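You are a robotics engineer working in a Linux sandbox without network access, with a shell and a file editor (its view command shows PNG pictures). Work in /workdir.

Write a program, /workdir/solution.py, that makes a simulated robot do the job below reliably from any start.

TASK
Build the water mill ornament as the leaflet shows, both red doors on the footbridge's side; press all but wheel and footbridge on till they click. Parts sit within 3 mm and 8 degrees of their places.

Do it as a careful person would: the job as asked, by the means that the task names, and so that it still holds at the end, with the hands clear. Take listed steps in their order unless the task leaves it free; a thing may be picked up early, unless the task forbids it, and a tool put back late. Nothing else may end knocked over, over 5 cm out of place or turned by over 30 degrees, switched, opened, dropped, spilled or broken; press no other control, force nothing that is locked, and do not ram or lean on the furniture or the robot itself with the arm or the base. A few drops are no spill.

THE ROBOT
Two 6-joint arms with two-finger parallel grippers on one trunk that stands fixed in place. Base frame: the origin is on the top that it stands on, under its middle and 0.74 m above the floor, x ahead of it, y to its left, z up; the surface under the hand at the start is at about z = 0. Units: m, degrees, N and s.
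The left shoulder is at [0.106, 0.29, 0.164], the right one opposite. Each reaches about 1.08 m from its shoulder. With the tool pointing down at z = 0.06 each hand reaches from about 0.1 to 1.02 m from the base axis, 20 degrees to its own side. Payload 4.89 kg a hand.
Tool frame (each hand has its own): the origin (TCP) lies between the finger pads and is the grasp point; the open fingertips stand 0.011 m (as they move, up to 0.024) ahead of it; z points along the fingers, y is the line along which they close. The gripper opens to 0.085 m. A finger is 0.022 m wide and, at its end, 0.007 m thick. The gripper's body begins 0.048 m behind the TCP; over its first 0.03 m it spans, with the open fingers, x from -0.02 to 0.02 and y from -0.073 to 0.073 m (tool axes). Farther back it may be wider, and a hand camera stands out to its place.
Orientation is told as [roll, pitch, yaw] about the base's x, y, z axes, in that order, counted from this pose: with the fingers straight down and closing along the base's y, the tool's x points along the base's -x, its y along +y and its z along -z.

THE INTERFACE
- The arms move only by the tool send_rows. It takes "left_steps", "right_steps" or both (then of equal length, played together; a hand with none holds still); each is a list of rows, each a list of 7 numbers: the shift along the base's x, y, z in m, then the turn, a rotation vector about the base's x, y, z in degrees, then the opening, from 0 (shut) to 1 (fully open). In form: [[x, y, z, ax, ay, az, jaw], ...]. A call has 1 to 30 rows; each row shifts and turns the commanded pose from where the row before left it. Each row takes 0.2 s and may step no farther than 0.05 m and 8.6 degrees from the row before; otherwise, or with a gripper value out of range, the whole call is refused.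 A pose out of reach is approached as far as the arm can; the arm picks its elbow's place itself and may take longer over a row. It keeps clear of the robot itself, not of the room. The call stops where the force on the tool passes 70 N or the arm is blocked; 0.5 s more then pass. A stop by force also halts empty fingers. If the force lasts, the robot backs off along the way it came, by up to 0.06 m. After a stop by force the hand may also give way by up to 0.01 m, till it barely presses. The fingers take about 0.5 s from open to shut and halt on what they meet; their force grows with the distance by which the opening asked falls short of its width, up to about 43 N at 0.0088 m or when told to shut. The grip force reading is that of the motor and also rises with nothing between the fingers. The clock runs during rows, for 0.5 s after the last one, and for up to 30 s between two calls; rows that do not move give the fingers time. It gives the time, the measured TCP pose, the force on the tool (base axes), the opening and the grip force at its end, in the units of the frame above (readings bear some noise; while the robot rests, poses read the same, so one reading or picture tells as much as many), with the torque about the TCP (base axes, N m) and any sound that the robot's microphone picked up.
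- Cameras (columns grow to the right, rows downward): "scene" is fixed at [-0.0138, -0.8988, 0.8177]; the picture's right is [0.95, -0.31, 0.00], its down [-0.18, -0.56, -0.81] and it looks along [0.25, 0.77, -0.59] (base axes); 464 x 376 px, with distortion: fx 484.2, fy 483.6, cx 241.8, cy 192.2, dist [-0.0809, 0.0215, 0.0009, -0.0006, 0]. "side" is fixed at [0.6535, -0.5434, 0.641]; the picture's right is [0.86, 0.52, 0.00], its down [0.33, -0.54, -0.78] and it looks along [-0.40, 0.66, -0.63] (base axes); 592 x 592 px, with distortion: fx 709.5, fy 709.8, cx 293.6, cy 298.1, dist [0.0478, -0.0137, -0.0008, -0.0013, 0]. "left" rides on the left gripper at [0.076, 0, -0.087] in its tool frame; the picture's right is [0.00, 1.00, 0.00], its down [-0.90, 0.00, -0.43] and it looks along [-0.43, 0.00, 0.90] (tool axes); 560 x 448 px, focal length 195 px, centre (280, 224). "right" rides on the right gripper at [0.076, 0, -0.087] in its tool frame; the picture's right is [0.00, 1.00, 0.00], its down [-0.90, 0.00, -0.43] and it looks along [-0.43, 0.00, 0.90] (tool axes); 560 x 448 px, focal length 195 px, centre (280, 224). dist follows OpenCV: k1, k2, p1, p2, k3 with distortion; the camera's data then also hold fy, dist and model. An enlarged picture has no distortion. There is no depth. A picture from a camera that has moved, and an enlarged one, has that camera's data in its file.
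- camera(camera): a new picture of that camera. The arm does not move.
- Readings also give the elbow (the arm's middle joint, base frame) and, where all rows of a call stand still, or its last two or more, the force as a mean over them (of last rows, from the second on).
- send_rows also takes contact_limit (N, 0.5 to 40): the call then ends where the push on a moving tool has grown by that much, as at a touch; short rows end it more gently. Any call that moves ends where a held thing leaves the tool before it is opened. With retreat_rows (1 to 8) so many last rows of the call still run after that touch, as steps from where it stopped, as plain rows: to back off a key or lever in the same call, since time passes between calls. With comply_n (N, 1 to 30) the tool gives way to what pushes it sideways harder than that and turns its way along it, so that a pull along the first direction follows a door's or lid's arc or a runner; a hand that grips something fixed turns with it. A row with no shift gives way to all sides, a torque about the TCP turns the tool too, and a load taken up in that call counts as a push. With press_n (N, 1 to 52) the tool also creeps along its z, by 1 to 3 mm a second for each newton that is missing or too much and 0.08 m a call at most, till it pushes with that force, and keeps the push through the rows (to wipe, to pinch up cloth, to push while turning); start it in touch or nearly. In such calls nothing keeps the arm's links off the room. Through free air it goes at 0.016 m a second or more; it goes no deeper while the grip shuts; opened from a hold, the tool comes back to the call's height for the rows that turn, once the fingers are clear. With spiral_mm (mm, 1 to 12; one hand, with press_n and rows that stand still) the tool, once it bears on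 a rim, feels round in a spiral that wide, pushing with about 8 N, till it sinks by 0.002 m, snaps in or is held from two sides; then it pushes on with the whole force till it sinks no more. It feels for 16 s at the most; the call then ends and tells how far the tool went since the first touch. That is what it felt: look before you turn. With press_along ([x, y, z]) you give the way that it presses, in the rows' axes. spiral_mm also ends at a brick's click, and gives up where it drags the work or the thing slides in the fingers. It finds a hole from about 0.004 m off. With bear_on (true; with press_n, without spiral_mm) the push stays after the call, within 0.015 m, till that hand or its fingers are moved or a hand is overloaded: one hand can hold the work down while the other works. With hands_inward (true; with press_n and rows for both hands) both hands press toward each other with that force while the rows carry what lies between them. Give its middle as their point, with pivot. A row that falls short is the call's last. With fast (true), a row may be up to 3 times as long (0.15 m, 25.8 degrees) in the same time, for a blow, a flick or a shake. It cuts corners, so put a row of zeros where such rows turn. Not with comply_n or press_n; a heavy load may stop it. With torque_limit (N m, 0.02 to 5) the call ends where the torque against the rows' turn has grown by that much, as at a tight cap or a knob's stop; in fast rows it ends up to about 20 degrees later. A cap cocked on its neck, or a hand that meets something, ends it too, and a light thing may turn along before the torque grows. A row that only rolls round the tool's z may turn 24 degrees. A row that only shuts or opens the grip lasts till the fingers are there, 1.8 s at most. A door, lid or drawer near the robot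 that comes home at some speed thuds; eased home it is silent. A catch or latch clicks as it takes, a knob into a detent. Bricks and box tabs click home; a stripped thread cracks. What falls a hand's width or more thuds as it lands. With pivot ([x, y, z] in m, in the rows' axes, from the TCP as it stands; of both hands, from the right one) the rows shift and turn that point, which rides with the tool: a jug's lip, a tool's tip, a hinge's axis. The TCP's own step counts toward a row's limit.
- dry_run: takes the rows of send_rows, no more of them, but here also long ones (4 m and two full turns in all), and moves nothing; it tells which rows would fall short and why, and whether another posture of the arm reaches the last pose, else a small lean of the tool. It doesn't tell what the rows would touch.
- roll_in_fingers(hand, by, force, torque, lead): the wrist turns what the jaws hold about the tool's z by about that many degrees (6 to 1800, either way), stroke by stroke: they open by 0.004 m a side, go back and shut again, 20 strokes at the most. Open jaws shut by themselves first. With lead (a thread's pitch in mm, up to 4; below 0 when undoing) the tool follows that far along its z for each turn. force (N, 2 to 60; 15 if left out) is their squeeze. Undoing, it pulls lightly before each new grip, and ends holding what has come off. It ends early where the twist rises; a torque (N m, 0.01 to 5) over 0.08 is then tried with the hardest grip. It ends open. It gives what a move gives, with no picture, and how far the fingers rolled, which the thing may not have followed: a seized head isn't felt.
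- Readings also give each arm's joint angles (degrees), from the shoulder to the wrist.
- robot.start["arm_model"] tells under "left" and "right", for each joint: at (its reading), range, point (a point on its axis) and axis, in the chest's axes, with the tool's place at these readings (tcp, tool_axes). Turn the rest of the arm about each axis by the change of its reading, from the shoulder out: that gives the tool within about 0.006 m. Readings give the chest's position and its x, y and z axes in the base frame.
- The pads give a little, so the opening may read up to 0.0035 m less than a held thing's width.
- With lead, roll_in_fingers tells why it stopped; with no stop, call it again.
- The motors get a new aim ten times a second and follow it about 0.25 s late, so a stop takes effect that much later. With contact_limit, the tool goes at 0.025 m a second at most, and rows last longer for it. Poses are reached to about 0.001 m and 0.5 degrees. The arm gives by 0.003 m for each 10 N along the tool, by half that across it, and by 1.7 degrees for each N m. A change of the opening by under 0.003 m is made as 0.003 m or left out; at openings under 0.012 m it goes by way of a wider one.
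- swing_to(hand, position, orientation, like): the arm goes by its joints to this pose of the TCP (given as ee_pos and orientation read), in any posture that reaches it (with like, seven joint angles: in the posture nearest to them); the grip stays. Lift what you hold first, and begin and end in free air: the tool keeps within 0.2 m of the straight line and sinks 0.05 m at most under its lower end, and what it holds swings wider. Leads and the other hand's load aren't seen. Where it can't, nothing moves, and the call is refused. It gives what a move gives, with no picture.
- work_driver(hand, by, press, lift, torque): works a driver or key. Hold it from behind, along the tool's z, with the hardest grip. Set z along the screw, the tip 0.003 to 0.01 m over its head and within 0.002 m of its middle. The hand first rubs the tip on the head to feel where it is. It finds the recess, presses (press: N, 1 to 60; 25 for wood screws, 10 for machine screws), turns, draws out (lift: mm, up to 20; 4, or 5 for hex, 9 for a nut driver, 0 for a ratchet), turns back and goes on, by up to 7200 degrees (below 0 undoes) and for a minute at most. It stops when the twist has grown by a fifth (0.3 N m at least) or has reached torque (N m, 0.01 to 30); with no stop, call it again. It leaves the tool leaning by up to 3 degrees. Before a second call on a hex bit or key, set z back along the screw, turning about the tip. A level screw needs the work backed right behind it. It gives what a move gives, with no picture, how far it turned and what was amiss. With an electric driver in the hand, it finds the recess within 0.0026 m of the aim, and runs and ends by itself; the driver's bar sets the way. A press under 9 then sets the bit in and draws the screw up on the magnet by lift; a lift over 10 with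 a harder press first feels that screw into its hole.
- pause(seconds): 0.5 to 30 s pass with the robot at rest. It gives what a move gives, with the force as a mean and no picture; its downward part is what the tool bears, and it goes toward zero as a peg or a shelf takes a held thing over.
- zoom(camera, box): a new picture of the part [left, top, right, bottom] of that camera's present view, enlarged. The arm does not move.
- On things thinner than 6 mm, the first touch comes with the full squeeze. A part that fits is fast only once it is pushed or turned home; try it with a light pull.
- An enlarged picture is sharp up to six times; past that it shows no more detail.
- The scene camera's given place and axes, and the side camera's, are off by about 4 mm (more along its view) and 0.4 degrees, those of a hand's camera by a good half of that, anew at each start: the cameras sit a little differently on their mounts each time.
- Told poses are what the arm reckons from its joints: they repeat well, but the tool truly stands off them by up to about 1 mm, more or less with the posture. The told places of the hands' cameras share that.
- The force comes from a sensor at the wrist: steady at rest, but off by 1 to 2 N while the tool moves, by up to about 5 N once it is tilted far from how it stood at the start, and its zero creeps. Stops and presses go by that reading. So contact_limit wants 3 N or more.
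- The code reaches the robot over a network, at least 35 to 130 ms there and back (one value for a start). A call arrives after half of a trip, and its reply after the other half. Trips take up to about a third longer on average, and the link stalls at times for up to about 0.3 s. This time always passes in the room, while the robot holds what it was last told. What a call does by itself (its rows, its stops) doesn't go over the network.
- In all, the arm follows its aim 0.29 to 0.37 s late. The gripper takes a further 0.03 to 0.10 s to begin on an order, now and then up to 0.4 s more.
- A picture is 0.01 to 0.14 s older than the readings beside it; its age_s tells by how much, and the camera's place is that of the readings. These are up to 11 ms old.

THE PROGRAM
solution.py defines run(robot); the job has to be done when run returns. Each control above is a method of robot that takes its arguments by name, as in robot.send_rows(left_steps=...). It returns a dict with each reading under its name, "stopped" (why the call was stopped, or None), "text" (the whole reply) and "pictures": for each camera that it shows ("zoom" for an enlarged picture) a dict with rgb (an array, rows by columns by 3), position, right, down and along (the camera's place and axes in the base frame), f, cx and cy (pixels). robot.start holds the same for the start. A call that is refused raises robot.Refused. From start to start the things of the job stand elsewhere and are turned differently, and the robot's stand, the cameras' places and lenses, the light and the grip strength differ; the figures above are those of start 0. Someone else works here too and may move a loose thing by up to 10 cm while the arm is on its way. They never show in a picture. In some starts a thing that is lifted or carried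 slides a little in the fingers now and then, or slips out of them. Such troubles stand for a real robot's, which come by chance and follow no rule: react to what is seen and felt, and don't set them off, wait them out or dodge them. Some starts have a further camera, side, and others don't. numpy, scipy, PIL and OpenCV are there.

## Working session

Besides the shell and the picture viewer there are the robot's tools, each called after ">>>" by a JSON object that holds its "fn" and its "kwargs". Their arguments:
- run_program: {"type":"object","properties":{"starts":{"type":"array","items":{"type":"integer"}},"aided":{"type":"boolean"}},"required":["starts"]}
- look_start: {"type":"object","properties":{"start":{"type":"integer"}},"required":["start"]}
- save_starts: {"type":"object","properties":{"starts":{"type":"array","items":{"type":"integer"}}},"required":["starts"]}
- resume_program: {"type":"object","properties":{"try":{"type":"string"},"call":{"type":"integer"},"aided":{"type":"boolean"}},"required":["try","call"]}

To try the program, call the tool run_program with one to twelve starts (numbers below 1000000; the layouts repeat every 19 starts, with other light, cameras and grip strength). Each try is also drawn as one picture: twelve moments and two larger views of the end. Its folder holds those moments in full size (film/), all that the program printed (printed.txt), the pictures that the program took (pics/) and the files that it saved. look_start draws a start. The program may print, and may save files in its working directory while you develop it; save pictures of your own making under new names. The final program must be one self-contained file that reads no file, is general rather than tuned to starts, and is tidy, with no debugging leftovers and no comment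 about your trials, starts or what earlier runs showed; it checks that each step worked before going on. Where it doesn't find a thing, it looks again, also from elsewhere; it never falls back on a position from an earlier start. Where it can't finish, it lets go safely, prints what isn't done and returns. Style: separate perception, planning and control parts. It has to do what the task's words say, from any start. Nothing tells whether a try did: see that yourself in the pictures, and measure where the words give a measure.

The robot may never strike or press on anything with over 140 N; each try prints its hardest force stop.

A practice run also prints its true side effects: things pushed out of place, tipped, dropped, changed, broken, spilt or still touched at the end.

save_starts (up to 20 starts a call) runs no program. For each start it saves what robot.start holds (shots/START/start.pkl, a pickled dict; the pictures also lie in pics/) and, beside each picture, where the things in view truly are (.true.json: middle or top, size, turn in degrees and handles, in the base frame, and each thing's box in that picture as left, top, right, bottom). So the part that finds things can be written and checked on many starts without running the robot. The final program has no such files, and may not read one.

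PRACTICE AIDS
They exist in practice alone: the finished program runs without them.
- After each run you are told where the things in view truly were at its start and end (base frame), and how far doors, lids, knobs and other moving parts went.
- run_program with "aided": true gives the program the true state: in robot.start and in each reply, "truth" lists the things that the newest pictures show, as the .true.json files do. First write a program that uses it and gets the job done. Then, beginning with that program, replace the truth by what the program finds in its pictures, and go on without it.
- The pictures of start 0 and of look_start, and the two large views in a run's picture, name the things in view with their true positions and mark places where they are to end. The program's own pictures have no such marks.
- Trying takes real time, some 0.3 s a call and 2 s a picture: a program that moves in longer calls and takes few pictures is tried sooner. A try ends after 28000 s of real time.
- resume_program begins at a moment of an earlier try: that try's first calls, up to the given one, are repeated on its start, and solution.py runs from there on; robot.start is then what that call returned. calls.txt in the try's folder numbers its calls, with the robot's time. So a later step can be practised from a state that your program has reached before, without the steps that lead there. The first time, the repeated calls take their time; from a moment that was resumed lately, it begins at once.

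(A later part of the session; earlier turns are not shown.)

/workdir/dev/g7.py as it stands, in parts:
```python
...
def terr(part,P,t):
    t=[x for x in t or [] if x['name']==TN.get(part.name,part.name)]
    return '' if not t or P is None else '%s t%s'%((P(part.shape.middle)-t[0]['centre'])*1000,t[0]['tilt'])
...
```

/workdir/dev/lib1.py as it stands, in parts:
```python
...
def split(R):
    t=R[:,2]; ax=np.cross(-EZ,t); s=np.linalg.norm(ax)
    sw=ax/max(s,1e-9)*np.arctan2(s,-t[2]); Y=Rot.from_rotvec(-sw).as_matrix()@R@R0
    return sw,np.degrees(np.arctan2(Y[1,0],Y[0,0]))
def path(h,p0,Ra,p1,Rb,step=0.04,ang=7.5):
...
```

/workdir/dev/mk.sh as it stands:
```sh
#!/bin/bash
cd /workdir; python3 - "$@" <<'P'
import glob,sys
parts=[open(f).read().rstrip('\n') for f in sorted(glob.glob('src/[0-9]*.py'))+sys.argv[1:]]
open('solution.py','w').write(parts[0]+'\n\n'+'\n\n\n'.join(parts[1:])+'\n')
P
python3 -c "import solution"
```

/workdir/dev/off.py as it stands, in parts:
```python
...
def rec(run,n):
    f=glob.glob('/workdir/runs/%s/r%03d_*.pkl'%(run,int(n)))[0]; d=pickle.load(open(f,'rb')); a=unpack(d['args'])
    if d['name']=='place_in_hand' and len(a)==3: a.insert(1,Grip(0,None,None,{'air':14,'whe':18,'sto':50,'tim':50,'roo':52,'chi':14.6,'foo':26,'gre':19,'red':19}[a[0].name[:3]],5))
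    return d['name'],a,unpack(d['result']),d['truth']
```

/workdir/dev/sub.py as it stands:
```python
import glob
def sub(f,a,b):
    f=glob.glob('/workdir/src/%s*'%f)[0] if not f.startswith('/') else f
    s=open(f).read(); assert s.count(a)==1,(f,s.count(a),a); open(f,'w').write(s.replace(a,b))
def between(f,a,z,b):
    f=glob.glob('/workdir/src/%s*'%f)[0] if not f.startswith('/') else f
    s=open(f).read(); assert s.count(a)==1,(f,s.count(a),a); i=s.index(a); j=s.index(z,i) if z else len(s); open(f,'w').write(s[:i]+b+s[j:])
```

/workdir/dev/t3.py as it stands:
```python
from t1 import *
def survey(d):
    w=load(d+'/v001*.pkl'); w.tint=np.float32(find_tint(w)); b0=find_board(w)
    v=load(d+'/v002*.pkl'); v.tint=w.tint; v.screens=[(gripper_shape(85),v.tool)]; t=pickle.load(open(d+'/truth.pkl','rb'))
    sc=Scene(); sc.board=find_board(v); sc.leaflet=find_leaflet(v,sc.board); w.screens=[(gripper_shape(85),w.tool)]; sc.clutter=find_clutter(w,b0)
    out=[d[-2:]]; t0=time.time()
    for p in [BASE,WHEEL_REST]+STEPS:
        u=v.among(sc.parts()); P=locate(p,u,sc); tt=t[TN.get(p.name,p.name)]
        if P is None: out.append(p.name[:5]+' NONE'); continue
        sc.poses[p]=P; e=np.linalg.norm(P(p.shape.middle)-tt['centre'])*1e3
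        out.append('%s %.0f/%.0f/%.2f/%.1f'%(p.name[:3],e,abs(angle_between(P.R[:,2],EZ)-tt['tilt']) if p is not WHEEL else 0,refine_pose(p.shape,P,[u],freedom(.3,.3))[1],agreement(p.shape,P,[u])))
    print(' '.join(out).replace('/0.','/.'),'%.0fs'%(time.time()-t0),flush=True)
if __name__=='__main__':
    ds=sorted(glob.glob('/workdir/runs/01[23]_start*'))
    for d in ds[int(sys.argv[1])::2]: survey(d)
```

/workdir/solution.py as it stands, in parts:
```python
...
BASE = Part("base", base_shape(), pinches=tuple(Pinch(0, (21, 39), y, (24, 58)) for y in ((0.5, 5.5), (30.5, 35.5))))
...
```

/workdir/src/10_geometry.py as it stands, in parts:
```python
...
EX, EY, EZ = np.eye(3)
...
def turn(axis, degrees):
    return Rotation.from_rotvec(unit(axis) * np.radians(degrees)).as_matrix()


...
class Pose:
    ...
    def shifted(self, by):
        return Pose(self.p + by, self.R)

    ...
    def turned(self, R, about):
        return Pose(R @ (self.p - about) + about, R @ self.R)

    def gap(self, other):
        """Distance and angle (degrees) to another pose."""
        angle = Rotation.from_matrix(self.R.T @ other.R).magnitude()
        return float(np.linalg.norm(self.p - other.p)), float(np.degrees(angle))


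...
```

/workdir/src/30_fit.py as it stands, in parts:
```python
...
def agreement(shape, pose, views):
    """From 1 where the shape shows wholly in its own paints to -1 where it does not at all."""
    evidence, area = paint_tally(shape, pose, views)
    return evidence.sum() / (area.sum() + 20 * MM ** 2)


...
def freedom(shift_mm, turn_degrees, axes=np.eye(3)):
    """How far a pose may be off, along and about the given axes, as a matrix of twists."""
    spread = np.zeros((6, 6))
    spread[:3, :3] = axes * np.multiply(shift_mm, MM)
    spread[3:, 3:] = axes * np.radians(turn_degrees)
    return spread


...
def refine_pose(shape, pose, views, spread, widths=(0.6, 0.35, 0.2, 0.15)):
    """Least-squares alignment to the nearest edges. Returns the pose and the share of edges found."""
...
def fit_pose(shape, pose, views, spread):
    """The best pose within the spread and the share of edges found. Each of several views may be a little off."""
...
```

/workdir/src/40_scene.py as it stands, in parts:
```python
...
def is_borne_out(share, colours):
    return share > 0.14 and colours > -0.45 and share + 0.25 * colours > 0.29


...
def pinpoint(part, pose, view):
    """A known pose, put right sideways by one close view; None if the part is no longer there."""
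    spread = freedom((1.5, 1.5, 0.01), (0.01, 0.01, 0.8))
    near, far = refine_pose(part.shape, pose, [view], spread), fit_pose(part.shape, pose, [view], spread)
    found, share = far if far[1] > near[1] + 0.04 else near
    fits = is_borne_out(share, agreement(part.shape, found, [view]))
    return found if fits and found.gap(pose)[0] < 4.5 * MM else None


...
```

```bash
cd /workdir/dev; J=/tmp/bash_jobs.1000/a55765df3aed; cat $J/rc 2>/dev/null; cat $J/stdout $J/stderr; wc -l a.out b.out; ps aux | grep g7 | head; grep -n "failures" ../src/*
```

```text
0
243
016_start18 010 air stone 2 True [ 0.8  0.  -0. ] t0 | old False [ 0.9 -0.4 -0. ] t0 up 1.00 0.9s
016_start18 011 air stone 3 True [0.5 0.  0. ] t0 | old False [ 0.8 -0.4  0. ] t0 up 1.00 1.2s
016_start18 012 air stone 4 True [ 0.9  0.2 -0. ] t0 | old False [ 1.4  0.5 -0. ] t0 up 1.00 1.6s
016_start18 015 air stone 2 True [1.  0.2 0. ] t0 | old False [ 1.7 -0.3 -0. ] t0 up 1.00 0.9s
016_start18 016 air stone 3 True [1.  0.3 0. ] t0 | old False [ 1.7 -0.2  0. ] t0 up 1.00 1.3s
016_start18 017 air stone 4 True [ 0.9  0.1 -0. ] t0 | old False [ 1.7 -0.2  0. ] t0 up 1.00 1.6s
016_start18 020 air stone 2 True [ 0.9  0.2 -0. ] t0 | old False [ 1.5 -0.6 -0. ] t0 up 1.00 0.9s
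016_start18 021 air stone 3 True [ 1.1  0.4 -0. ] t0 | old False [0.4 1.  0. ] t0 up 1.00 1.3s
016_start18 022 air stone 4 True [ 0.8  0.1 -0. ] t0 | old False [ 1.3  0.6 -0. ] t0 up 1.00 1.6s
016_start18 025 air stone 2 True [ 0.9  0.2 -0. ] t0 | old False [ 1.4 -0.5  0. ] t0 up 1.00 0.9s
016_start18 026 air stone 3 True [ 0.9  0.2 -0. ] t0 | old False [ 1.4 -0.5 -0. ] t0 up 1.00 1.3s
016_start18 027 air stone 4 True [ 0.8 -0.1 -0. ] t0 | old False [ 1.  -0.6  0. ] t0 up 1.00 1.7s
016_start18 030 air stone 2 True [0.8 0.1 0. ] t0 | old False [ 1.5 -0.3 -0. ] t0 up 1.00 0.9s
016_start18 031 air stone 3 True [1.  0.2 0. ] t0 | old False [1.6 0.1 0. ] t0 up 1.00 1.3s
016_start18 032 air stone 4 True [ 0.8 -0.   0. ] t0 | old False [ 1.6  0.  -0. ] t0 up 1.00 1.6s
016_start18 035 air stone 2 True [0.9 0.1 0. ] t0 | old False [ 1.4 -0.5  0. ] t0 up 1.00 0.8s
016_start18 036 air stone 3 True [ 0.9  0.3 -0. ] t0 | old False [0.5 0.8 0. ] t0 up 1.00 0.9s
016_start18 037 air stone 4 True [ 0.7 -0.   0. ] t0 | old False [ 0.5  0.8 -0. ] t0 up 1.00 1.0s
016_start18 040 air stone 2 True [ 0.8 -0.   0. ] t0 | old False [ 1.2 -0.6  0. ] t0 up 1.00 0.5s
016_start18 041 air stone 3 True [ 1.   0.1 -0. ] t0 | old False [ 1.3 -0.4  0. ] t0 up 1.00 1.0s
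016_start18 042 air stone 4 True [ 0.6 -0.1 -0. ] t0 | old False [-0.  -0.3 -0. ] t0 up 1.00 1.5s
016_start18 051 wheel 2 True [ 0.4 -0.2  0.8] t0 | old True [ 1.  -0.2 -0.4] t0 up 1.00 9.4s
016_start18 055 wheel 2 True [ 0.8 -1.   0.7] t0 | old True [ 0.2 -0.8 -0.3] t0 up 0.99 5.8s
016_start2 007 air stone 2 True [0.4 1.2 0. ] t0 | old False [0.  0.9 0. ] t0 up 1.00 1.0s
016_start2 008 air stone 3 True [0.4 1.1 0. ] t0 | old False [0.1 1.  0. ] t0 up 1.00 1.3s
016_start2 017 wheel 2 True [ 0.2  1.5 -1.6] t0 | old True [ 0.2  1.6 -0.6] t0 up 1.00 1.7s
016_start2 021 wheel 2 True [-0.3  1.1 -1.2] t0 | old True [-0.2  0.1 -2. ] t0 up 1.00 1.4s
016_start2 028 stone storey 2 True [-0.1  0.4 -1.5] t0 | old True [-0.3  0.5 -0.2] t0 up 1.00 2.3s
016_start2 036 timbered storey 2 True [-0.7  0.9 -0.4] t0 | old True [-0.7 -0.4 -1.9] t0 up 1.00 2.0s
016_start2 044 roof 2 True [-0.2  0.6 -0.7] t0 | old True [ 0.  -0.7 -3.1] t0 up 1.00 5.4s
016_start2 048 chimney pot 2 False  | old False [ 25.6 539.  -14.4] t88 up 0.00 5.2s
016_start2 049 chimney pot 3 False  | old False [ 26.4 538.2  -8.8] t88 up 0.00 5.9s
016_start2 050 chimney pot 4 False  | old False [ 28.2 539.3  -8.8] t88 up 0.00 8.2s
016_start2 053 chimney pot 2 False  | old False [ 27.3 539.5  -8.8] t88 up 0.00 5.2s
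016_start2 054 chimney pot 3 False  | old False  up 0.00 7.3s
016_start2 057 chimney pot 2 False  | old False [ 28.4 543.2  -8.8] t88 up 0.00 4.8s
016_start2 058 chimney pot 3 False  | old False [ 27.8 539.5  -8.8] t88 up 0.00 6.0s
016_start2 059 chimney pot 4 False  | old False  up 0.00 9.0s
016_start2 062 chimney pot 2 False  | old False [ 26.  538.3  -8.8] t88 up 0.00 4.4s
016_start2 063 chimney pot 3 False  | old False [ 26.4 539.7 -14.5] t88 up 0.00 7.7s
016_start2 064 chimney pot 4 False  | old False [ 28.5 539.3  -8.8] t88 up 0.00 10.3s
016_start2 067 chimney pot 2 False  | old False [ 25.  540.5  -8.8] t88 up 0.00 5.2s
016_start2 068 chimney pot 3 False  | old False [ 24.7 540.4  -8.8] t88 up 0.00 6.7s
016_start2 069 chimney pot 4 False  | old False [ 25.  540.3  -8.8] t88 up 0.00 7.1s
016_start2 072 chimney pot 2 False  | old False [ 25.3 539.6 -11.6] t88 up 0.00 3.8s
016_start2 073 chimney pot 3 False  | old False [ 26.6 539.7  -8.8] t88 up 0.00 7.4s
016_start2 074 chimney pot 4 False  | old False [ 26.6 539.6  -8.8] t88 up 0.00 9.9s
016_start2 077 chimney pot 2 False  | old False [ 24.9 540.5  -8.8] t88 up 0.00 5.0s
016_start2 078 chimney pot 3 False  | old False [ 23.1 540.2  -9.2] t88 up 0.00 6.2s
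016_start2 079 chimney pot 4 False  | old False [ 24.7 540.1  -8.8] t88 up 0.00 6.8s
016_start2 082 chimney pot 2 False  | old False [ 25.3 539.2 -11. ] t88 up 0.00 3.8s
016_start2 083 chimney pot 3 False  | old False [ 25.8 540.6 -14.7] t88 up 0.00 5.9s
016_start2 084 chimney pot 4 False  | old False [ 26.1 539.8 -13.9] t88 up 0.00 7.7s
016_start2 087 chimney pot 2 False  | old False [ 27.1 538.3  -8.8] t88 up 0.00 4.0s
016_start2 088 chimney pot 3 False  | old False [ 27.1 538.3  -8.8] t88 up 0.00 6.1s
016_start2 089 chimney pot 4 False  | old False [ 28.5 539.3  -8.8] t88 up 0.00 7.4s
016_start2 092 chimney pot 2 False  | old False [ 28.7 544.8  -8.8] t88 up 0.00 3.5s
016_start2 093 chimney pot 3 False  | old False [ 28.7 544.8  -8.8] t88 up 0.00 5.9s
016_start2 094 chimney pot 4 False  | old False [ 26.2 545.2  -8.8] t88 up 0.00 7.9s
016_start27 020 wheel 2 True [ 0.3  0.9 -0.4] t0 | old True [-0.3  0.9 -0.4] t0 up 1.00 1.4s
016_start27 027 stone storey 2 True [ 0.2  0.1 -1.5] t0 | old True [ 0.6  0.1 -0.9] t0 up 1.00 2.0s
016_start27 045 chimney pot 2 False  | old False [ 16.8 529.5  -8.8] t88 up 0.00 5.3s
016_start27 046 chimney pot 3 False  | old False  up 0.00 6.6s
016_start27 049 chimney pot 2 False  | old False  up 0.00 3.5s
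016_start27 052 chimney pot 2 False  | old False  up 0.00 3.1s
016_start27 055 chimney pot 2 False  | old False  up 0.00 3.0s
016_start27 058 chimney pot 2 False  | old False  up 0.00 3.0s
016_start27 061 chimney pot 2 False  | old False  up 0.00 2.8s
016_start27 064 chimney pot 2 False  | old False  up 0.00 2.8s
016_start27 067 chimney pot 2 False  | old False  up 0.00 2.9s
016_start27 070 chimney pot 2 False  | old False  up 0.00 2.9s
016_start27 073 chimney pot 2 False  | old False [ 16.8 530.4 -16.6] t88 up 0.00 3.2s
016_start27 074 chimney pot 3 False  | old False  up 0.00 4.7s
017_start2 012 air stone 2 True [ 0.4  0.8 -0. ] t180 | old False [ 0.4  0.8 -0. ] t180 up -1.00 0.6s
017_start2 020 air stone 2 True [-0.2  0.3 -0.4] t180 | old False [-0.2  0.3 -0. ] t180 up -1.00 0.6s
017_start2 021 air stone 3 True [-0.3  0.3 -0.2] t180 | old False [-0.3  0.3 -0. ] t180 up -1.00 0.9s
017_start2 022 air stone 4 True [-0.3  0.4 -0.1] t180 | old False [-0.3  0.4  0. ] t180 up -1.00 1.1s
017_start2 026 air stone 2 True [ 0.2  0.4 -0.5] t180 | old False [0.2 0.4 0. ] t180 up -1.00 4.0s
017_start2 101 green plant 2 False  | old False  up 0.00 3.7s
017_start2 108 green plant 2 False  | old False  up 0.00 3.5s
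017_start2 115 green plant 2 False  | old False  up 0.00 4.7s
017_start2 118 base 2 True [ 4.4  0.6 -0. ] t0 | old True [ 4.4  0.4 -0.9] t0 up 1.00 2.1s
017_start2 122 green plant 2 True [-1.4  0.8 -0.2] t97 | old False  up -0.12 5.7s
017_start2 129 green plant 2 False  | old False  up 0.00 3.8s
017_start2 132 base 2 True [ 4.7  0.7 -0.1] t0 | old True [ 4.6  0.6 -1.1] t0 up 1.00 1.7s
017_start2 133 green plant 2 True [-0.3  0.8  0.3] t98 | old True [-1.1  1.   0.4] t98 up -0.14 5.5s
017_start2 136 green plant 2 False  | old False  up 0.00 3.3s
017_start2 143 green plant 2 False  | old False  up 0.00 5.0s
017_start2 158 green plant 2 False  | old False  up 0.00 4.8s
017_start2 161 base 2 True [ 4.5  0.7 -1.3] t0 | old True [ 4.6  0.9 -0. ] t0 up 1.00 2.5s
017_start27 052 chimney pot 2 True [1.2 0.5 0.2] t88 | old True [ 1.1  0.4 -0.7] t88 up 0.04 0.8s
017_start27 071 green plant 2 False  | old False  up 0.00 4.6s
017_start27 095 red plant 2 False  | old False  up 0.00 5.5s
017_start27 102 red plant 2 False  | old False  up 0.00 5.5s
018_start0 079 red plant 2 True [ 0.1 -1.6  0.3] t98 | old True [-0.7 -1.   0.4] t98 up -0.14 7.6s
018_start1 032 stone storey 2 True [ 0.8  0.4 -0.7] t143 | old False [ 2.9  4.6 -7.5] t143 up -0.81 6.9s
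018_start1 033 stone storey 3 True [ 0.7  0.4 -0.6] t143 | old False [ 1.9  5.4 -7.5] t143 up -0.81 8.6s
018_start1 034 stone storey 4 True [ 0.5  0.4 -0.8] t143 | old False [ 2.5  5.2 -7.5] t143 up -0.81 11.5s
018_start1 038 stone storey 2 True [ 0.8  0.3 -0.4] t143 | old False [ 2.6  4.6 -7.5] t143 up -0.81 7.6s
018_start1 039 stone storey 3 True [ 0.8  0.3 -0.3] t143 | old True [ 6.8  6.4 -7.5] t143 up -0.81 11.0s
018_start1 044 stone storey 2 True [ 0.8  0.5 -0.5] t143 | old False [ 1.9  5.1 -7.5] t143 up -0.81 6.8s
018_start1 045 stone storey 3 True [ 0.8  0.4 -0.5] t143 | old False [ 4.   6.5 -7.5] t143 up -0.81 10.6s
018_start1 046 stone storey 4 True [ 0.6  0.4 -0.7] t143 | old False [ 1.6  5.8 -7.5] t143 up -0.81 11.7s
018_start1 050 stone storey 2 True [ 0.6  0.3 -0.3] t143 | old False [  5.8   4.2 -10.5] t143 up -0.81 7.3s
018_start1 051 stone storey 3 True [ 0.7  0.3 -0.3] t143 | old False [ 1.4  5.4 -7.5] t143 up -0.81 10.7s
018_start1 052 stone storey 4 True [ 0.6  0.4 -0.6] t143 | old False [ 1.6  5.3 -7.5] t143 up -0.81 13.6s
018_start1 056 stone storey 2 True [ 0.5  0.2 -0.8] t143 | old True [ 5.9  5.4 -9.2] t143 up -0.81 6.4s
018_start1 061 stone storey 2 True [ 0.5  0.2 -1. ] t143 | old False [  2.2   3.9 -10.7] t143 up -0.81 7.7s
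018_start1 062 stone storey 3 True [ 0.5  0.4 -0.8] t143 | old False [  6.5   6.5 -12.5] t143 up -0.81 11.4s
018_start1 063 stone storey 4 True [ 0.4  0.3 -0.9] t143 | old False [ 1.4  4.4 -7.5] t143 up -0.81 12.7s
018_start1 067 stone storey 2 True [ 0.6  0.5 -0.6] t143 | old False [ 1.8  4.7 -7.5] t143 up -0.81 6.0s
018_start1 068 stone storey 3 True [ 0.5  0.5 -0.5] t143 | old True [ 6.4  5.5 -7.5] t143 up -0.81 8.5s
018_start1 073 stone storey 2 True [ 0.6  0.2 -0.4] t143 | old False [  3.2   4.  -10.9] t143 up -0.81 7.4s
018_start1 074 stone storey 3 True [ 0.6  0.1 -0.5] t143 | old True [ 5.9  6.4 -7.5] t143 up -0.81 11.3s
018_start1 079 stone storey 2 True [ 0.9  0.4 -0.2] t143 | old False [ 2.   3.  -7.5] t143 up -0.81 5.3s
018_start1 080 stone storey 3 True [ 0.8  0.3 -0.3] t143 | old True [  5.6   5.7 -10.2] t143 up -0.81 7.3s
  180 a.out
   63 b.out
  243 total
agent     7077  0.0  0.0   4320  2672 ?        S    21:06   0:00 grep g7
../src/75_eyes.py:12:        self.failures = collections.Counter()
../src/75_eyes.py:88:        for bearing in np.add((40, 220, 130, 310), heading(axis) + 65 * self.failures[part]):
../src/75_eyes.py:100:        self.failures[part] += 1
```

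```bash
cd /workdir/dev; export OMP_NUM_THREADS=1; (timeout 500 python3 g7.py pinpoint all '017_*' '018_*' '019_*' > a.out 2>&1 & timeout 500 python3 t3.py 0 > b.out 2>&1; wait); cat b.out; wc -l a.out; cat a.out | python3 -c "
import sys,re
import numpy as np
for l in sys.stdin:
    if '| old' not in l: print(l); continue
    new=l.split('| old')[0]; old=l.split('| old')[1]
    f=lambda s:(np.array(re.findall(r'\[([^\]]*)\]',s)[0].split(),float) if '[' in s else None)
    a,b=f(new),f(old)
    if a is None or b is None or np.abs(a-b).max()>0.5: print(l.rstrip()[:150])
"; cd ..; bash dev/mk.sh dev/log.py; rm -f log.txt
```

```text
25 bas 4/1/.36/.7 whe 3/2/.32/.2 air 1/4/.33/.8 whe 3/0/.43/.7 sto 2/5/.32/.8 tim 2/2/.40/.8 roo 1/1/.36/.8 chi 1/2/.32/.7 foo 1/1/.36/.7 gre 1/0/.42/.9 red 1/1/.30/.9 9s
20 bas 4/0/.45/.7 whe 3/3/.31/.2 air 2/1/.33/.7 whe 3/0/.56/.8 sto 1/0/.41/.8 tim 1/2/.49/.8 roo 1/0/.42/.8 chi 1/9/.27/.8 foo 2/2/.43/.6 gre 1/0/.52/.9 red 1/0/.41/.9 5s
23 bas 6/1/.35/.8 whe 2/3/.30/.3 air 3/2/.30/.6 whe 2/0/.41/.8 sto 3/1/.39/.9 tim 2/1/.42/.7 roo 4/1/.41/.8 chi 3/2/.23/.7 foo 3/1/.32/.8 gre 2/2/.39/.9 red 4/1/.36/.9 4s
26 bas 6/1/.41/.7 whe 3/3/.32/.3 air 3/0/.31/.7 whe 4/0/.55/.8 sto 3/1/.47/.7 tim 3/2/.40/.8 roo 2/0/.44/.8 chi 3/4/.33/.6 foo 2/1/.39/.3 gre 1/3/.24/.9 red 2/3/.27/.8 4s
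28 bas 4/1/.38/.8 whe 4/3/.32/.3 air 3/4/.20/.8 whe 3/0/.41/.7 sto 1/0/.41/.8 tim 2/1/.46/.7 roo 3/1/.35/.8 chi 2/1/.28/.6 foo 2/1/.40/.6 gre 3/9/.31/.6 red 2/1/.39/.9 5s
31 bas 5/0/.36/.6 whe 2/2/.31/.3 air 2/4/.23/.8 whe 1/0/.48/.8 sto 7/4/.35/.7 tim 1/1/.39/.7 roo 1/0/.38/.8 chi 1/5/.36/.5 foo 1/1/.25/.6 gre 1/0/.29/.9 red 2/0/.39/.7 5s
34 bas 7/1/.40/.7 whe 2/3/.33/.3 air 3/4/.28/.7 whe 4/0/.43/.8 sto 4/178/.43/.8 tim 3/2/.40/.8 roo 3/1/.44/.8 chi 3/9/.31/.7 foo 3/2/.35/.6 gre 5/5/.20/.9 red 3/2/.29/.9 4s
132 a.out
018_start0 074 base  | old [4.7 0.1 0. ] t0
018_start1 040 stone storey  | old
018_start1 057 stone storey  | old
018_start1 069 stone storey  | old
018_start1 075 stone storey  | old
018_start1 081 stone storey  | old
019_start46 005 stone storey [ 0.3 -0.3 -0.5] t0 | old
```

```bash
cd /workdir/dev; export OMP_NUM_THREADS=1; cat > pp.py <<'P'
from g7 import *
rows=[]
for f in sorted(glob.glob('/workdir/runs/01[6-9]*/r*_pinpoint.pkl')):
    run=f.split('/')[-2]; n=os.path.basename(f)[1:4]; name,(part,pose,view),r,t=rec(run,n)
    spread = freedom((1.5, 1.5, 0.01), (0.01, 0.01, 0.8))
    near, far = refine_pose(part.shape, pose, [view], spread), fit_pose(part.shape, pose, [view], spread)
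    found, share = far if far[1] > near[1] + 0.04 else near
    rows.append((share+.25*agreement(part.shape,found,[view]),share,agreement(part.shape,found,[view]),run,n,part.name,terr(part,found,t)))
for r in sorted(rows)[:28]: print('%.2f sh%.2f ag%.2f %s %s %s %s'%r)
P
timeout 300 python3 pp.py
```

```text
0.02 sh0.09 ag-0.27 018_start1 081 stone storey [  6.1   5.3 -10.2] t143
0.03 sh0.07 ag-0.17 018_start1 069 stone storey [ 5.7  5.8 -7.5] t143
0.05 sh0.08 ag-0.12 018_start1 075 stone storey [ 5.8  5.7 -7.5] t143
0.12 sh0.12 ag0.01 018_start1 040 stone storey [ 2.2  7.8 -7.5] t143
0.14 sh0.13 ag0.02 018_start1 057 stone storey [ 3.7  6.4 -9.2] t143
0.26 sh0.18 ag0.32 018_start0 074 base [4.7 0.  0. ] t0
0.35 sh0.23 ag0.48 018_start1 017 base [ 4.1 -1.8  0. ] t0
0.36 sh0.23 ag0.52 016_start18 065 base [4.7 0.3 0. ] t0
0.36 sh0.26 ag0.43 017_start2 063 base [3.6 0.4 0. ] t0
0.37 sh0.25 ag0.48 017_start2 091 base [3.7 0.3 0. ] t0
0.37 sh0.24 ag0.54 016_start18 063 base [4.4 0.5 0. ] t0
0.38 sh0.25 ag0.54 016_start2 014 base [ 4.6 -0.7  0. ] t0
0.39 sh0.27 ag0.49 017_start2 042 base [ 4.1  0.6 -0. ] t0
0.39 sh0.28 ag0.45 017_start2 071 base [3.7 0.8 0. ] t0
0.40 sh0.26 ag0.56 016_start18 061 base [4.5 0.4 0. ] t0
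0.41 sh0.25 ag0.65 018_start0 033 base [ 4.4 -0.4 -0. ] t0
0.42 sh0.28 ag0.56 018_start0 047 base [ 4.3 -0.6  0. ] t0
0.42 sh0.27 ag0.63 016_start18 052 wheel [ 2.  -0.7 -0.4] t0
0.42 sh0.26 ag0.64 018_start0 039 base [ 4.4 -0.6 -0. ] t0
0.43 sh0.29 ag0.59 016_start2 012 base [4.5 1.2 0. ] t0
0.43 sh0.32 ag0.48 017_start2 048 base [ 4.6  0.9 -0. ] t0
0.45 sh0.25 ag0.78 017_start2 127 green plant [-1.2 -0.8  0.3] t97
0.45 sh0.31 ag0.57 018_start0 064 base [ 4.4 -0.6  0. ] t0
0.45 sh0.26 ag0.75 017_start2 134 green plant [-1.4 -0.8  0.3] t98
0.46 sh0.28 ag0.71 017_start2 151 green plant [-0.  -1.1  0.4] t98
0.46 sh0.29 ag0.70 018_start0 085 base [ 4.4 -1.  -0. ] t0
0.46 sh0.36 ag0.42 018_start0 072 green plant [-0.2 -0.6 -0. ] t0
0.47 sh0.31 ag0.63 018_start0 058 base [ 4.6 -0.7  0. ] t0
```

```bash
cd /workdir/dev; export OMP_NUM_THREADS=1; cat > pp.py <<'P'
from g7 import *
rows=[]; rng=np.random.default_rng(0)
for f in sorted(glob.glob('/workdir/runs/01[78]*/r*_pinpoint.pkl')):
    run=f.split('/')[-2]; n=os.path.basename(f)[1:4]; name,(part,pose0,view),r,t=rec(run,n)
    if r is None: continue
    for k in range(3):
      d=rng.uniform(0.008,0.04); pose=pose0.turned(turn(EZ,rng.normal()*5),pose0.p).shifted(turn(EZ,rng.uniform(0,360))@EX*d)
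      spread = freedom((1.5, 1.5, 0.01), (0.01, 0.01, 0.8))
      near, far = refine_pose(part.shape, pose, [view], spread), fit_pose(part.shape, pose, [view], spread)
      found, share = far if far[1] > near[1] + 0.04 else near
      if found.gap(pose)[0]<0.0045: rows.append((share+.25*agreement(part.shape,found,[view]),share,agreement(part.shape,found,[view]),run,n,part.name,d*1000))
print(len(rows))
for r in sorted(rows)[::-1][:14]: print('%.2f sh%.2f ag%.2f %s %s %s %.0f'%r)
for r in [r for r in sorted(rows)[::-1] if r[5]=='base'][:6]: print('%.2f sh%.2f ag%.2f %s %s %s %.0f'%r)
P
timeout 400 python3 pp.py
```

```text
286
0.46 sh0.35 ag0.43 017_start2 156 green plant 14
0.42 sh0.25 ag0.68 017_start2 065 timbered storey 8
0.38 sh0.26 ag0.45 018_start0 024 wheel 9
0.35 sh0.21 ag0.57 017_start27 100 red plant 11
0.34 sh0.24 ag0.40 017_start2 099 green plant 10
0.29 sh0.18 ag0.44 017_start27 049 roof 10
0.26 sh0.14 ag0.51 018_start0 041 timbered storey 35
0.26 sh0.19 ag0.28 017_start2 005 air stone 9
0.25 sh0.12 ag0.55 017_start2 134 green plant 12
0.25 sh0.16 ag0.32 018_start0 045 roof 14
0.24 sh0.16 ag0.33 018_start1 021 wheel 8
0.23 sh0.07 ag0.62 017_start27 084 base 18
0.22 sh0.17 ag0.23 018_start0 049 roof 16
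0.21 sh0.14 ag0.27 018_start0 041 timbered storey 20
0.23 sh0.07 ag0.62 017_start27 084 base 18
0.19 sh0.11 ag0.33 017_start27 032 base 13
0.16 sh0.04 ag0.47 018_start0 026 base 13
0.15 sh0.08 ag0.30 017_start27 058 base 8
0.15 sh0.07 ag0.32 017_start27 112 base 12
0.14 sh0.05 ag0.37 017_start2 091 base 13
```

```bash
cd /workdir/dev; python3 - <<'P'
from sub import *
sub('40','''    fits = is_borne_out(share, agreement(part.shape, found, [view]))
''','''    fits = is_borne_out(share, 1.0 if part is BASE else agreement(part.shape, found, [view]))
''')
P
cd ..; bash dev/mk.sh dev/log.py; rm -f log.txt; grep -c . solution.py
```

```text
1844
```

>>> {"fn": "run_program", "kwargs": {"starts": [1,6,56,18,2], "aided": true}}

```text
start 1: the program ran to its end; ended at 1322 s after 606 calls; force stops 0; side effects: none; picture: runs/022_start1/film.png
truly, at the start (base frame, m): ornament rock base middle [0.195, -0.183, 0.038], turned -178.0 degrees; mill wheel middle [0.237, -0.307, 0.047], turned -88.0 degrees; footbridge middle [0.337, -0.309, 0.019], turned -88.0 degrees; air stone middle [0.379, -0.013, 0.016], turned -110.0 degrees; stone mill storey middle [0.401, 0.131, 0.032], turned -68.0 degrees; timbered mill storey middle [0.312, 0.076, 0.029], turned 68.0 degrees; mill roof middle [0.397, 0.051, 0.03], turned -174.0 degrees; chimney pot middle [0.466, -0.005, 0.007], turned -13.0 degrees; green plastic plant middle [0.375, -0.193, 0.015], turned 46.0 degrees; red plastic plant middle [0.419, -0.287, 0.015], turned -146.0 degrees; water mill leaflet middle [0.577, -0.02, 0.133], turned -92.0 degrees; wooden wheel rest middle [0.237, -0.307, 0.031], turned -88.0 degrees; blue project board middle [0.302, -0.105, 0.005], turned -88.0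 degrees
truly, at the end (base frame, m): ornament rock base middle [0.243, -0.123, 0.038], turned -119.0 degrees; mill wheel middle [0.245, -0.159, 0.061], turned -118.0 degrees; footbridge middle [0.19, -0.134, 0.037], turned -118.0 degrees; air stone middle [0.229, -0.198, 0.038], turned 176.0 degrees; stone mill storey middle [0.275, -0.105, 0.05], turned -118.0 degrees; timbered mill storey middle [0.275, -0.105, 0.087], turned -119.0 degrees; mill roof middle [0.275, -0.105, 0.122], turned -119.0 degrees; chimney pot middle [0.283, -0.091, 0.147], turned 5.0 degrees; green plastic plant middle [0.458, -0.307, 0.01], turned 11.0 degrees; red plastic plant middle [0.402, -0.122, 0.015], turned -157.0 degrees
The air stone is on.
The wheel is on.
The stone storey is on.
The timbered storey is on.
The roof is on.
The chimney pot is on.
The footbridge is on.
Setback: the green plant slipped from the fingers.
Setback: no way to take the green plant.
Setback: no way to take the green plant.
Setback: no way to take the green plant.
Setback: no way to take the green plant.
Setback: no way to take the green plant.
Setback: no way to take the green plant.
Setback: no way to take the green plant.
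Setback: no way to take the green plant.
Setback: no way to take the green plant.
Not done: green plant, red plant.

start 6: the program ran to its end; ended at 1495 s after 609 calls; force stops 0; side effects: none; picture: runs/022_start6/film.png
truly, at the start (base frame, m): ornament rock base middle [0.21, -0.006, 0.037], turned -89.0 degrees; mill wheel middle [0.3, -0.2, 0.047], turned -90.0 degrees; footbridge middle [0.422, -0.128, 0.019], turned -84.0 degrees; air stone middle [0.441, -0.19, 0.016], turned 173.0 degrees; stone mill storey middle [0.387, 0.278, 0.032], turned 80.0 degrees; timbered mill storey middle [0.364, 0.127, 0.029], turned -60.0 degrees; mill roof middle [0.431, 0.019, 0.03], turned 168.0 degrees; chimney pot middle [0.358, 0.019, 0.016], turned -118.0 degrees; green plastic plant middle [0.345, -0.135, 0.015], turned 176.0 degrees; red plastic plant middle [0.387, -0.049, 0.015], turned 69.0 degrees; water mill leaflet middle [0.642, -0.032, 0.133], turned -90.0 degrees; wooden wheel rest middle [0.3, -0.2, 0.031], turned -90.0 degrees; blue project board middle [0.37, 0.0, 0.005], turned -90.0 degrees; orange towel middle [0.439, 0.469, 0.022], its own corners [[0.529, 0.48, 0.003], [0.446, 0.569, 0.003], [0.355, 0.58, 0.022], [0.358, 0.341, 0.005]], 30% lying open
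truly, at the end (base frame, m): ornament rock base middle [0.265, -0.006, 0.038], turned -90.0 degrees; mill wheel middle [0.285, -0.037, 0.061], turned -90.0 degrees; footbridge middle [0.433, -0.129, 0.022], turned -105.0 degrees; air stone middle [0.289, -0.079, 0.038], turned -94.0 degrees; stone mill storey middle [0.284, 0.025, 0.05], turned -89.0 degrees; timbered mill storey middle [0.284, 0.025, 0.087], turned -89.0 degrees; mill roof middle [0.284, 0.025, 0.122], turned -89.0 degrees; chimney pot middle [0.284, 0.041, 0.147], turned -112.0 degrees; green plastic plant middle [0.345, -0.135, 0.015], turned 176.0 degrees; red plastic plant middle [0.451, 0.059, 0.048], turned 22.0 degrees
The air stone is on.
The wheel is on.
The stone storey is on.
The timbered storey is on.
The roof is on.
Setback: the right hand did not get there: stopped in row 20 (right hand): the held thing left the tool; the commanded pose is now the measured one.
The chimney pot is on.
Setback: the right hand did not get there: stopped in row 5 (right hand): the held thing left the tool; the commanded pose is now the measured one.
Setback: no way to take the footbridge.
Setback: no way to take the footbridge.
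Setback: no way to take the footbridge.
Setback: no way to take the footbridge.
Setback: no way to take the footbridge.
Setback: no way to take the footbridge.
Setback: no way to take the footbridge.
Setback: no way to take the footbridge.
Setback: no way to take the footbridge.
Not done: footbridge, green plant, red plant.

start 56: the program ran to its end; ended at 484 s after 261 calls; force stops 0; side effects: none; picture: runs/022_start56/film.png
truly, at the start (base frame, m): ornament rock base middle [0.22, -0.001, 0.038], turned -90.0 degrees; mill wheel middle [0.2, -0.2, 0.047], turned -90.0 degrees; footbridge middle [0.312, -0.216, 0.019], turned 2.0 degrees; air stone middle [0.317, -0.141, 0.016], turned 142.0 degrees; stone mill storey middle [0.164, 0.229, 0.032], turned -59.0 degrees; timbered mill storey middle [0.317, 0.204, 0.029], turned -62.0 degrees; mill roof middle [0.397, 0.109, 0.03], turned 3.0 degrees; chimney pot middle [0.393, -0.066, 0.016], turned -113.0 degrees; green plastic plant middle [0.357, 0.013, 0.015], turned 92.0 degrees; red plastic plant middle [0.398, -0.155, 0.015], turned 79.0 degrees; water mill leaflet middle [0.548, 0.013, 0.133], turned -91.0 degrees; orange towel middle [0.339, 0.469, 0.022], its own corners [[0.429, 0.48, 0.003], [0.346, 0.569, 0.003], [0.255, 0.58, 0.022], [0.258, 0.341, 0.005]], 30% lying open; blue project board middle [0.27, 0.0, 0.005], turned -90.0 degrees; wooden wheel rest middle [0.2, -0.2, 0.031], turned -90.0 degrees
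truly, at the end (base frame, m): ornament rock base middle [0.221, -0.001, 0.038], turned -90.0 degrees; mill wheel middle [0.24, -0.032, 0.061], turned -90.0 degrees; footbridge middle [0.312, -0.216, 0.019], turned 2.0 degrees; air stone middle [0.244, -0.074, 0.038], turned 80.0 degrees; stone mill storey middle [0.195, 0.277, 0.032], turned -21.0 degrees; timbered mill storey middle [0.317, 0.204, 0.029], turned -62.0 degrees; mill roof middle [0.397, 0.109, 0.03], turned 3.0 degrees; chimney pot middle [0.393, -0.066, 0.016], turned -113.0 degrees; green plastic plant middle [0.357, 0.013, 0.015], turned 92.0 degrees; red plastic plant middle [0.398, -0.155, 0.015], turned 79.0 degrees
The air stone is on.
The wheel is on.
Setback: the left hand did not get there: stopped in row 6 (left hand): the held thing left the tool; the commanded pose is now the measured one.
Setback: the left hand did not get there: it fell short.
Setback: the left hand did not get there: it fell short.
Setback: the left hand did not get there: it fell short.
Setback: the left hand did not get there: it fell short.
Setback: the left hand did not get there: it fell short.
Setback: the left hand did not get there: it fell short.
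Setback: the left hand did not get there: it fell short.
Setback: the left hand did not get there: it fell short.
Setback: the left hand did not get there: it fell short.
Not done: stone storey, timbered storey, roof, chimney pot, footbridge, green plant, red plant.

start 18: the program ran to its end; ended at 592 s after 303 calls; force stops 0; side effects: none; picture: runs/022_start18/film.png
truly, at the start (base frame, m): ornament rock base middle [0.22, -0.001, 0.038], turned -90.0 degrees; mill wheel middle [0.2, -0.2, 0.047], turned -90.0 degrees; footbridge middle [0.312, -0.216, 0.019], turned 2.0 degrees; air stone middle [0.317, -0.141, 0.016], turned 142.0 degrees; stone mill storey middle [0.164, 0.229, 0.032], turned -59.0 degrees; timbered mill storey middle [0.317, 0.204, 0.029], turned -62.0 degrees; mill roof middle [0.397, 0.109, 0.03], turned 3.0 degrees; chimney pot middle [0.393, -0.066, 0.016], turned -113.0 degrees; green plastic plant middle [0.357, 0.013, 0.015], turned 92.0 degrees; red plastic plant middle [0.398, -0.155, 0.015], turned 79.0 degrees; water mill leaflet middle [0.548, 0.013, 0.133], turned -91.0 degrees
truly, at the end (base frame, m): ornament rock base middle [0.221, -0.001, 0.038], turned -90.0 degrees; mill wheel middle [0.24, -0.032, 0.061], turned -90.0 degrees; footbridge middle [0.312, -0.216, 0.019], turned 2.0 degrees; air stone middle [0.244, -0.074, 0.038], turned 76.0 degrees; stone mill storey middle [0.24, 0.03, 0.05], turned -90.0 degrees; timbered mill storey middle [0.317, 0.204, 0.029], turned -62.0 degrees; mill roof middle [0.397, 0.109, 0.03], turned 3.0 degrees; chimney pot middle [0.393, -0.066, 0.016], turned -113.0 degrees; green plastic plant middle [0.357, 0.013, 0.015], turned 92.0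 degrees; red plastic plant middle [0.398, -0.155, 0.015], turned 79.0 degrees
The air stone is on.
The wheel is on.
The stone storey is on.
Setback: the left hand did not get there: it fell short.
Setback: the left hand did not get there: it fell short.
Setback: the left hand did not get there: it fell short.
Setback: the left hand did not get there: it fell short.
Setback: the left hand did not get there: it fell short.
Setback: the left hand did not get there: it fell short.
Setback: the left hand did not get there: it fell short.
Setback: the left hand did not get there: it fell short.
Setback: the left hand did not get there: it fell short.
Setback: the left hand did not get there: it fell short.
Not done: timbered storey, roof, chimney pot, footbridge, green plant, red plant.

start 2: the program ran to its end; ended at 1405 s after 690 calls; force stops 0; side effects: none; picture: runs/022_start2/film.png
truly, at the start (base frame, m): ornament rock base middle [0.304, 0.051, 0.038], turned -90.0 degrees; mill wheel middle [0.284, -0.148, 0.047], turned -90.0 degrees; footbridge middle [0.384, -0.153, 0.019], turned -90.0 degrees; air stone middle [0.492, 0.094, 0.016], turned -145.0 degrees; stone mill storey middle [0.353, 0.281, 0.032], turned -174.0 degrees; timbered mill storey middle [0.436, 0.254, 0.029], turned -46.0 degrees; mill roof middle [0.434, 0.168, 0.03], turned -90.0 degrees; chimney pot middle [0.342, -0.143, 0.016], turned 102.0 degrees; green plastic plant middle [0.472, -0.032, 0.015], turned 37.0 degrees; red plastic plant middle [0.448, -0.078, 0.015], turned -2.0 degrees; orange towel middle [0.439, 0.519, 0.022], its own corners [[0.529, 0.53, 0.003], [0.446, 0.619, 0.003], [0.355, 0.63, 0.022], [0.358, 0.391, 0.005]], 30% lying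 open; water mill leaflet middle [0.645, 0.056, 0.133], turned -90.0 degrees; wooden wheel rest middle [0.284, -0.148, 0.031], turned -90.0 degrees; blue project board middle [0.354, 0.052, 0.005], turned -90.0 degrees
truly, at the end (base frame, m): ornament rock base middle [0.305, 0.053, 0.038], turned -90.0 degrees; mill wheel middle [0.324, 0.022, 0.061], turned -90.0 degrees; footbridge middle [0.264, 0.018, 0.037], turned -89.0 degrees; air stone middle [0.329, -0.021, 0.038], turned -21.0 degrees; stone mill storey middle [0.324, 0.083, 0.05], turned -90.0 degrees; timbered mill storey middle [0.324, 0.083, 0.087], turned -89.0 degrees; mill roof middle [0.324, 0.083, 0.122], turned -90.0 degrees; chimney pot middle [0.324, 0.099, 0.147], turned 150.0 degrees; green plastic plant middle [0.309, 0.154, 0.066], turned 82.0 degrees; red plastic plant middle [0.29, -0.051, 0.066], turned -102.0 degrees
Setback: the air stone was not caught.
The air stone is on.
The wheel is on.
The stone storey is on.
The timbered storey is on.
The roof is on.
The chimney pot is on.
The footbridge is on.
The green plant is on.
Setback: the right hand did not get there: stopped in row 13 (right hand): the held thing left the tool; the commanded pose is now the measured one.
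Setback: the right hand did not get there: stopped in row 4 (right hand): the held thing left the tool; the commanded pose is now the measured one.
The red plant is on.
The wheel is on.
The footbridge is on.
The water mill is built.
```

```bash
cd /workdir; for s in 56 18; do echo == $s; grep -v "feel False\|revise  \|trim" runs/022_start$s/log.txt | cut -c1-190 | tail -32 | head -22; done
```

```text
== 56
150/311    shut 0.05 46.1 F [-0.9  0.3  0.6]
152/314    ! ['stopped in row 6 (left hand): the held thing left the tool; the commanded pose is now the measured one']
152/314 SETBACK the left hand did not get there: stopped in row 6 (left hand): the held thing left the tool; the commanded pose is now the measured one @ move < travel < hover < insert < car
157/318 #26 revise stone storey:[194.4 276.4 8.2|0.1 -0.1 -21.4] T-err[-0.7 -0.7 -1.3] tilt0 yaw-21.0 1.4s
161/325 #27 identify base n2 [222.6 -1.9 9.0|-0.0 -0.0 -89.7] sure=True d[0.4 0.2 -0.0|-0.0 0.0 0.3] sh0.36 ag0.75 T-err[ 4.2  0.4 -0. ] tilt0 yaw-90.0 1.7s
164/333    ! ["left hand out of reach, approached as far as the arm can: row 9 (row 9: the arm would meet the robot's body; short by 0.021 m and 6.0 degrees)"]
164/333 SETBACK the left hand did not get there: it fell short @ move < travel < inspect < build_in < take_step
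173/343 #30 identify base n2 [222.6 -2.0 9.0|0.0 0.0 -89.8] sure=True d[-0.1 -0.1 -0.0|0.0 -0.0 -0.0] sh0.33 ag0.74 T-err[ 4.1  0.3 -0. ] tilt0 yaw-90.0 2.6s
176/351    ! ["left hand out of reach, approached as far as the arm can: row 10 (row 10: the arm would meet the robot's body; short by 0.023 m and 6.0 degrees)"]
176/351 SETBACK the left hand did not get there: it fell short @ move < travel < inspect < build_in < take_step
185/361 #33 identify base n2 [222.8 -2.0 9.0|0.0 0.0 -89.8] sure=True d[0.2 0.0 -0.0|0.0 -0.0 -0.0] sh0.36 ag0.74 T-err[ 4.3  0.3 -0. ] tilt0 yaw-90.0 1.9s
188/369    ! ["left hand out of reach, approached as far as the arm can: row 10 (row 10: the arm would meet the robot's body; short by 0.021 m and 6.0 degrees)"]
188/369 SETBACK the left hand did not get there: it fell short @ move < travel < inspect < build_in < take_step
197/379 #36 identify base n2 [222.7 -2.0 9.0|0.0 -0.0 -89.7] sure=True d[-0.1 -0.0 -0.0|-0.0 -0.0 0.0] sh0.25 ag0.74 T-err[ 4.2  0.3 -0. ] tilt0 yaw-90.0 2.6s
200/388    ! ["left hand out of reach, approached as far as the arm can: row 10 (row 10: the arm would meet the robot's body; short by 0.018 m and 5.0 degrees)"]
200/388 SETBACK the left hand did not get there: it fell short @ move < travel < inspect < build_in < take_step
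209/398 #39 identify base n2 [222.6 -2.2 9.0|0.0 0.1 -89.8] sure=True d[-0.1 -0.2 -0.0|0.1 -0.0 -0.1] sh0.34 ag0.74 T-err[ 4.1  0.  -0. ] tilt0 yaw-90.0 2.0s
212/405    ! ["left hand out of reach, approached as far as the arm can: row 9 (row 9: the arm would meet the robot's body; short by 0.017 m and 5.0 degrees)"]
212/405 SETBACK the left hand did not get there: it fell short @ move < travel < inspect < build_in < take_step
221/415 #42 identify base n2 [222.7 -2.1 9.0|0.1 0.0 -89.7] sure=True d[0.1 0.1 -0.0|0.0 -0.1 0.1] sh0.36 ag0.74 T-err[ 4.2  0.1 -0. ] tilt0 yaw-90.0 1.9s
224/423    ! ["left hand out of reach, approached as far as the arm can: row 10 (row 10: the arm would meet the robot's body; short by 0.02 m and 5.0 degrees)"]
224/423 SETBACK the left hand did not get there: it fell short @ move < travel < inspect < build_in < take_step
== 18
191/404    ! ["left hand out of reach, approached as far as the arm can: row 9 (row 9: the arm would meet the robot's body; short by 0.005 m and 0.0 degrees)"]
191/404 SETBACK the left hand did not get there: it fell short @ move < travel < inspect < build_in < take_step
200/415 #33 identify base n2 [223.1 -2.4 9.0|0.0 0.1 -89.7] sure=True d[0.2 -0.3 0.0|0.1 -0.0 0.1] sh0.23 ag0.71 T-err[ 4.6 -0.1  0. ] tilt0 yaw-90.0 1.8s
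203/423    ! ["left hand out of reach, approached as far as the arm can: row 9 (row 9: the arm would meet the robot's body; short by 0.005 m and 0.0 degrees)"]
203/423 SETBACK the left hand did not get there: it fell short @ move < travel < inspect < build_in < take_step
212/434 #36 identify base n2 [223.1 -2.5 9.0|0.0 -0.0 -89.7] sure=True d[-0.0 -0.1 -0.0|-0.0 -0.0 -0.0] sh0.24 ag0.71 T-err[ 4.6 -0.3 -0. ] tilt0 yaw-90.0 2.2s
215/442    ! ["left hand out of reach, approached as far as the arm can: row 9 (row 9: the arm would meet the robot's body; short by 0.005 m and 0.0 degrees)"]
216/442 #37 identify timbered storey n2 [317.2 204.0 8.0|0.1 0.1 -61.3] sure=True d[0.1 2.1 -0.6|1.6 0.0 0.3] sh0.14 ag0.60 T-err[ 0.1 -0.1 -1.5] tilt0 yaw-62.0 2.0s
216/442 MOVE timbered storey left cost 1.2 lean 0/0 w50 gap5.0 tip [2.  0.  5.5] to [240.9 29.6 67.0|0.0 0.0 -89.7]
218/453 SETBACK the left hand did not get there: it fell short @ move < travel < grasp < carry_out < g
227/463 #40 identify base n2 [223.2 -2.4 9.0|0.0 -0.0 -89.7] sure=True d[0.1 0.1 0.0|-0.0 -0.0 0.0] sh0.20 ag0.71 T-err[ 4.7 -0.1  0. ] tilt0 yaw-90.0 2.1s
230/471    ! ["left hand out of reach, approached as far as the arm can: row 9 (row 9: the arm would meet the robot's body; short by 0.023 m and 0.0 degrees)"]
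230/471 SETBACK the left hand did not get there: it fell short @ move < travel < inspect < build_in < take_step
239/482 #43 identify base n2 [223.0 -2.4 9.0|-0.0 0.0 -89.6] sure=True d[-0.2 -0.1 -0.0|0.0 0.0 0.0] sh0.21 ag0.71 T-err[ 4.5 -0.2 -0. ] tilt0 yaw-90.0 2.6s
242/491    ! ["left hand out of reach, approached as far as the arm can: row 9 (row 9: the arm would meet the robot's body; short by 0.023 m and 0.0 degrees)"]
242/491 SETBACK the left hand did not get there: it fell short @ move < travel < inspect < build_in < take_step
251/502 #46 identify base n2 [223.0 -2.3 9.0|-0.0 0.0 -89.7] sure=True d[0.0 0.2 -0.0|0.0 0.0 -0.1] sh0.20 ag0.70 T-err[ 4.5 -0.  -0. ] tilt0 yaw-90.0 2.7s
254/511    ! ["left hand out of reach, approached as far as the arm can: row 9 (row 9: the arm would meet the robot's body; short by 0.023 m and 0.0 degrees)"]
254/511 SETBACK the left hand did not get there: it fell short @ move < travel < inspect < build_in < take_step
263/522 #49 identify base n2 [223.3 -2.3 9.0|-0.0 -0.0 -89.7] sure=True d[0.3 -0.1 -0.0|-0.0 0.0 -0.0] sh0.24 ag0.71 T-err[ 4.8 -0.1 -0. ] tilt0 yaw-90.0 2.0s
266/530    ! ["left hand out of reach, approached as far as the arm can: row 9 (row 9: the arm would meet the robot's body; short by 0.023 m and 0.0 degrees)"]
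266/530 SETBACK the left hand did not get there: it fell short @ move < travel < inspect < build_in < take_step
```

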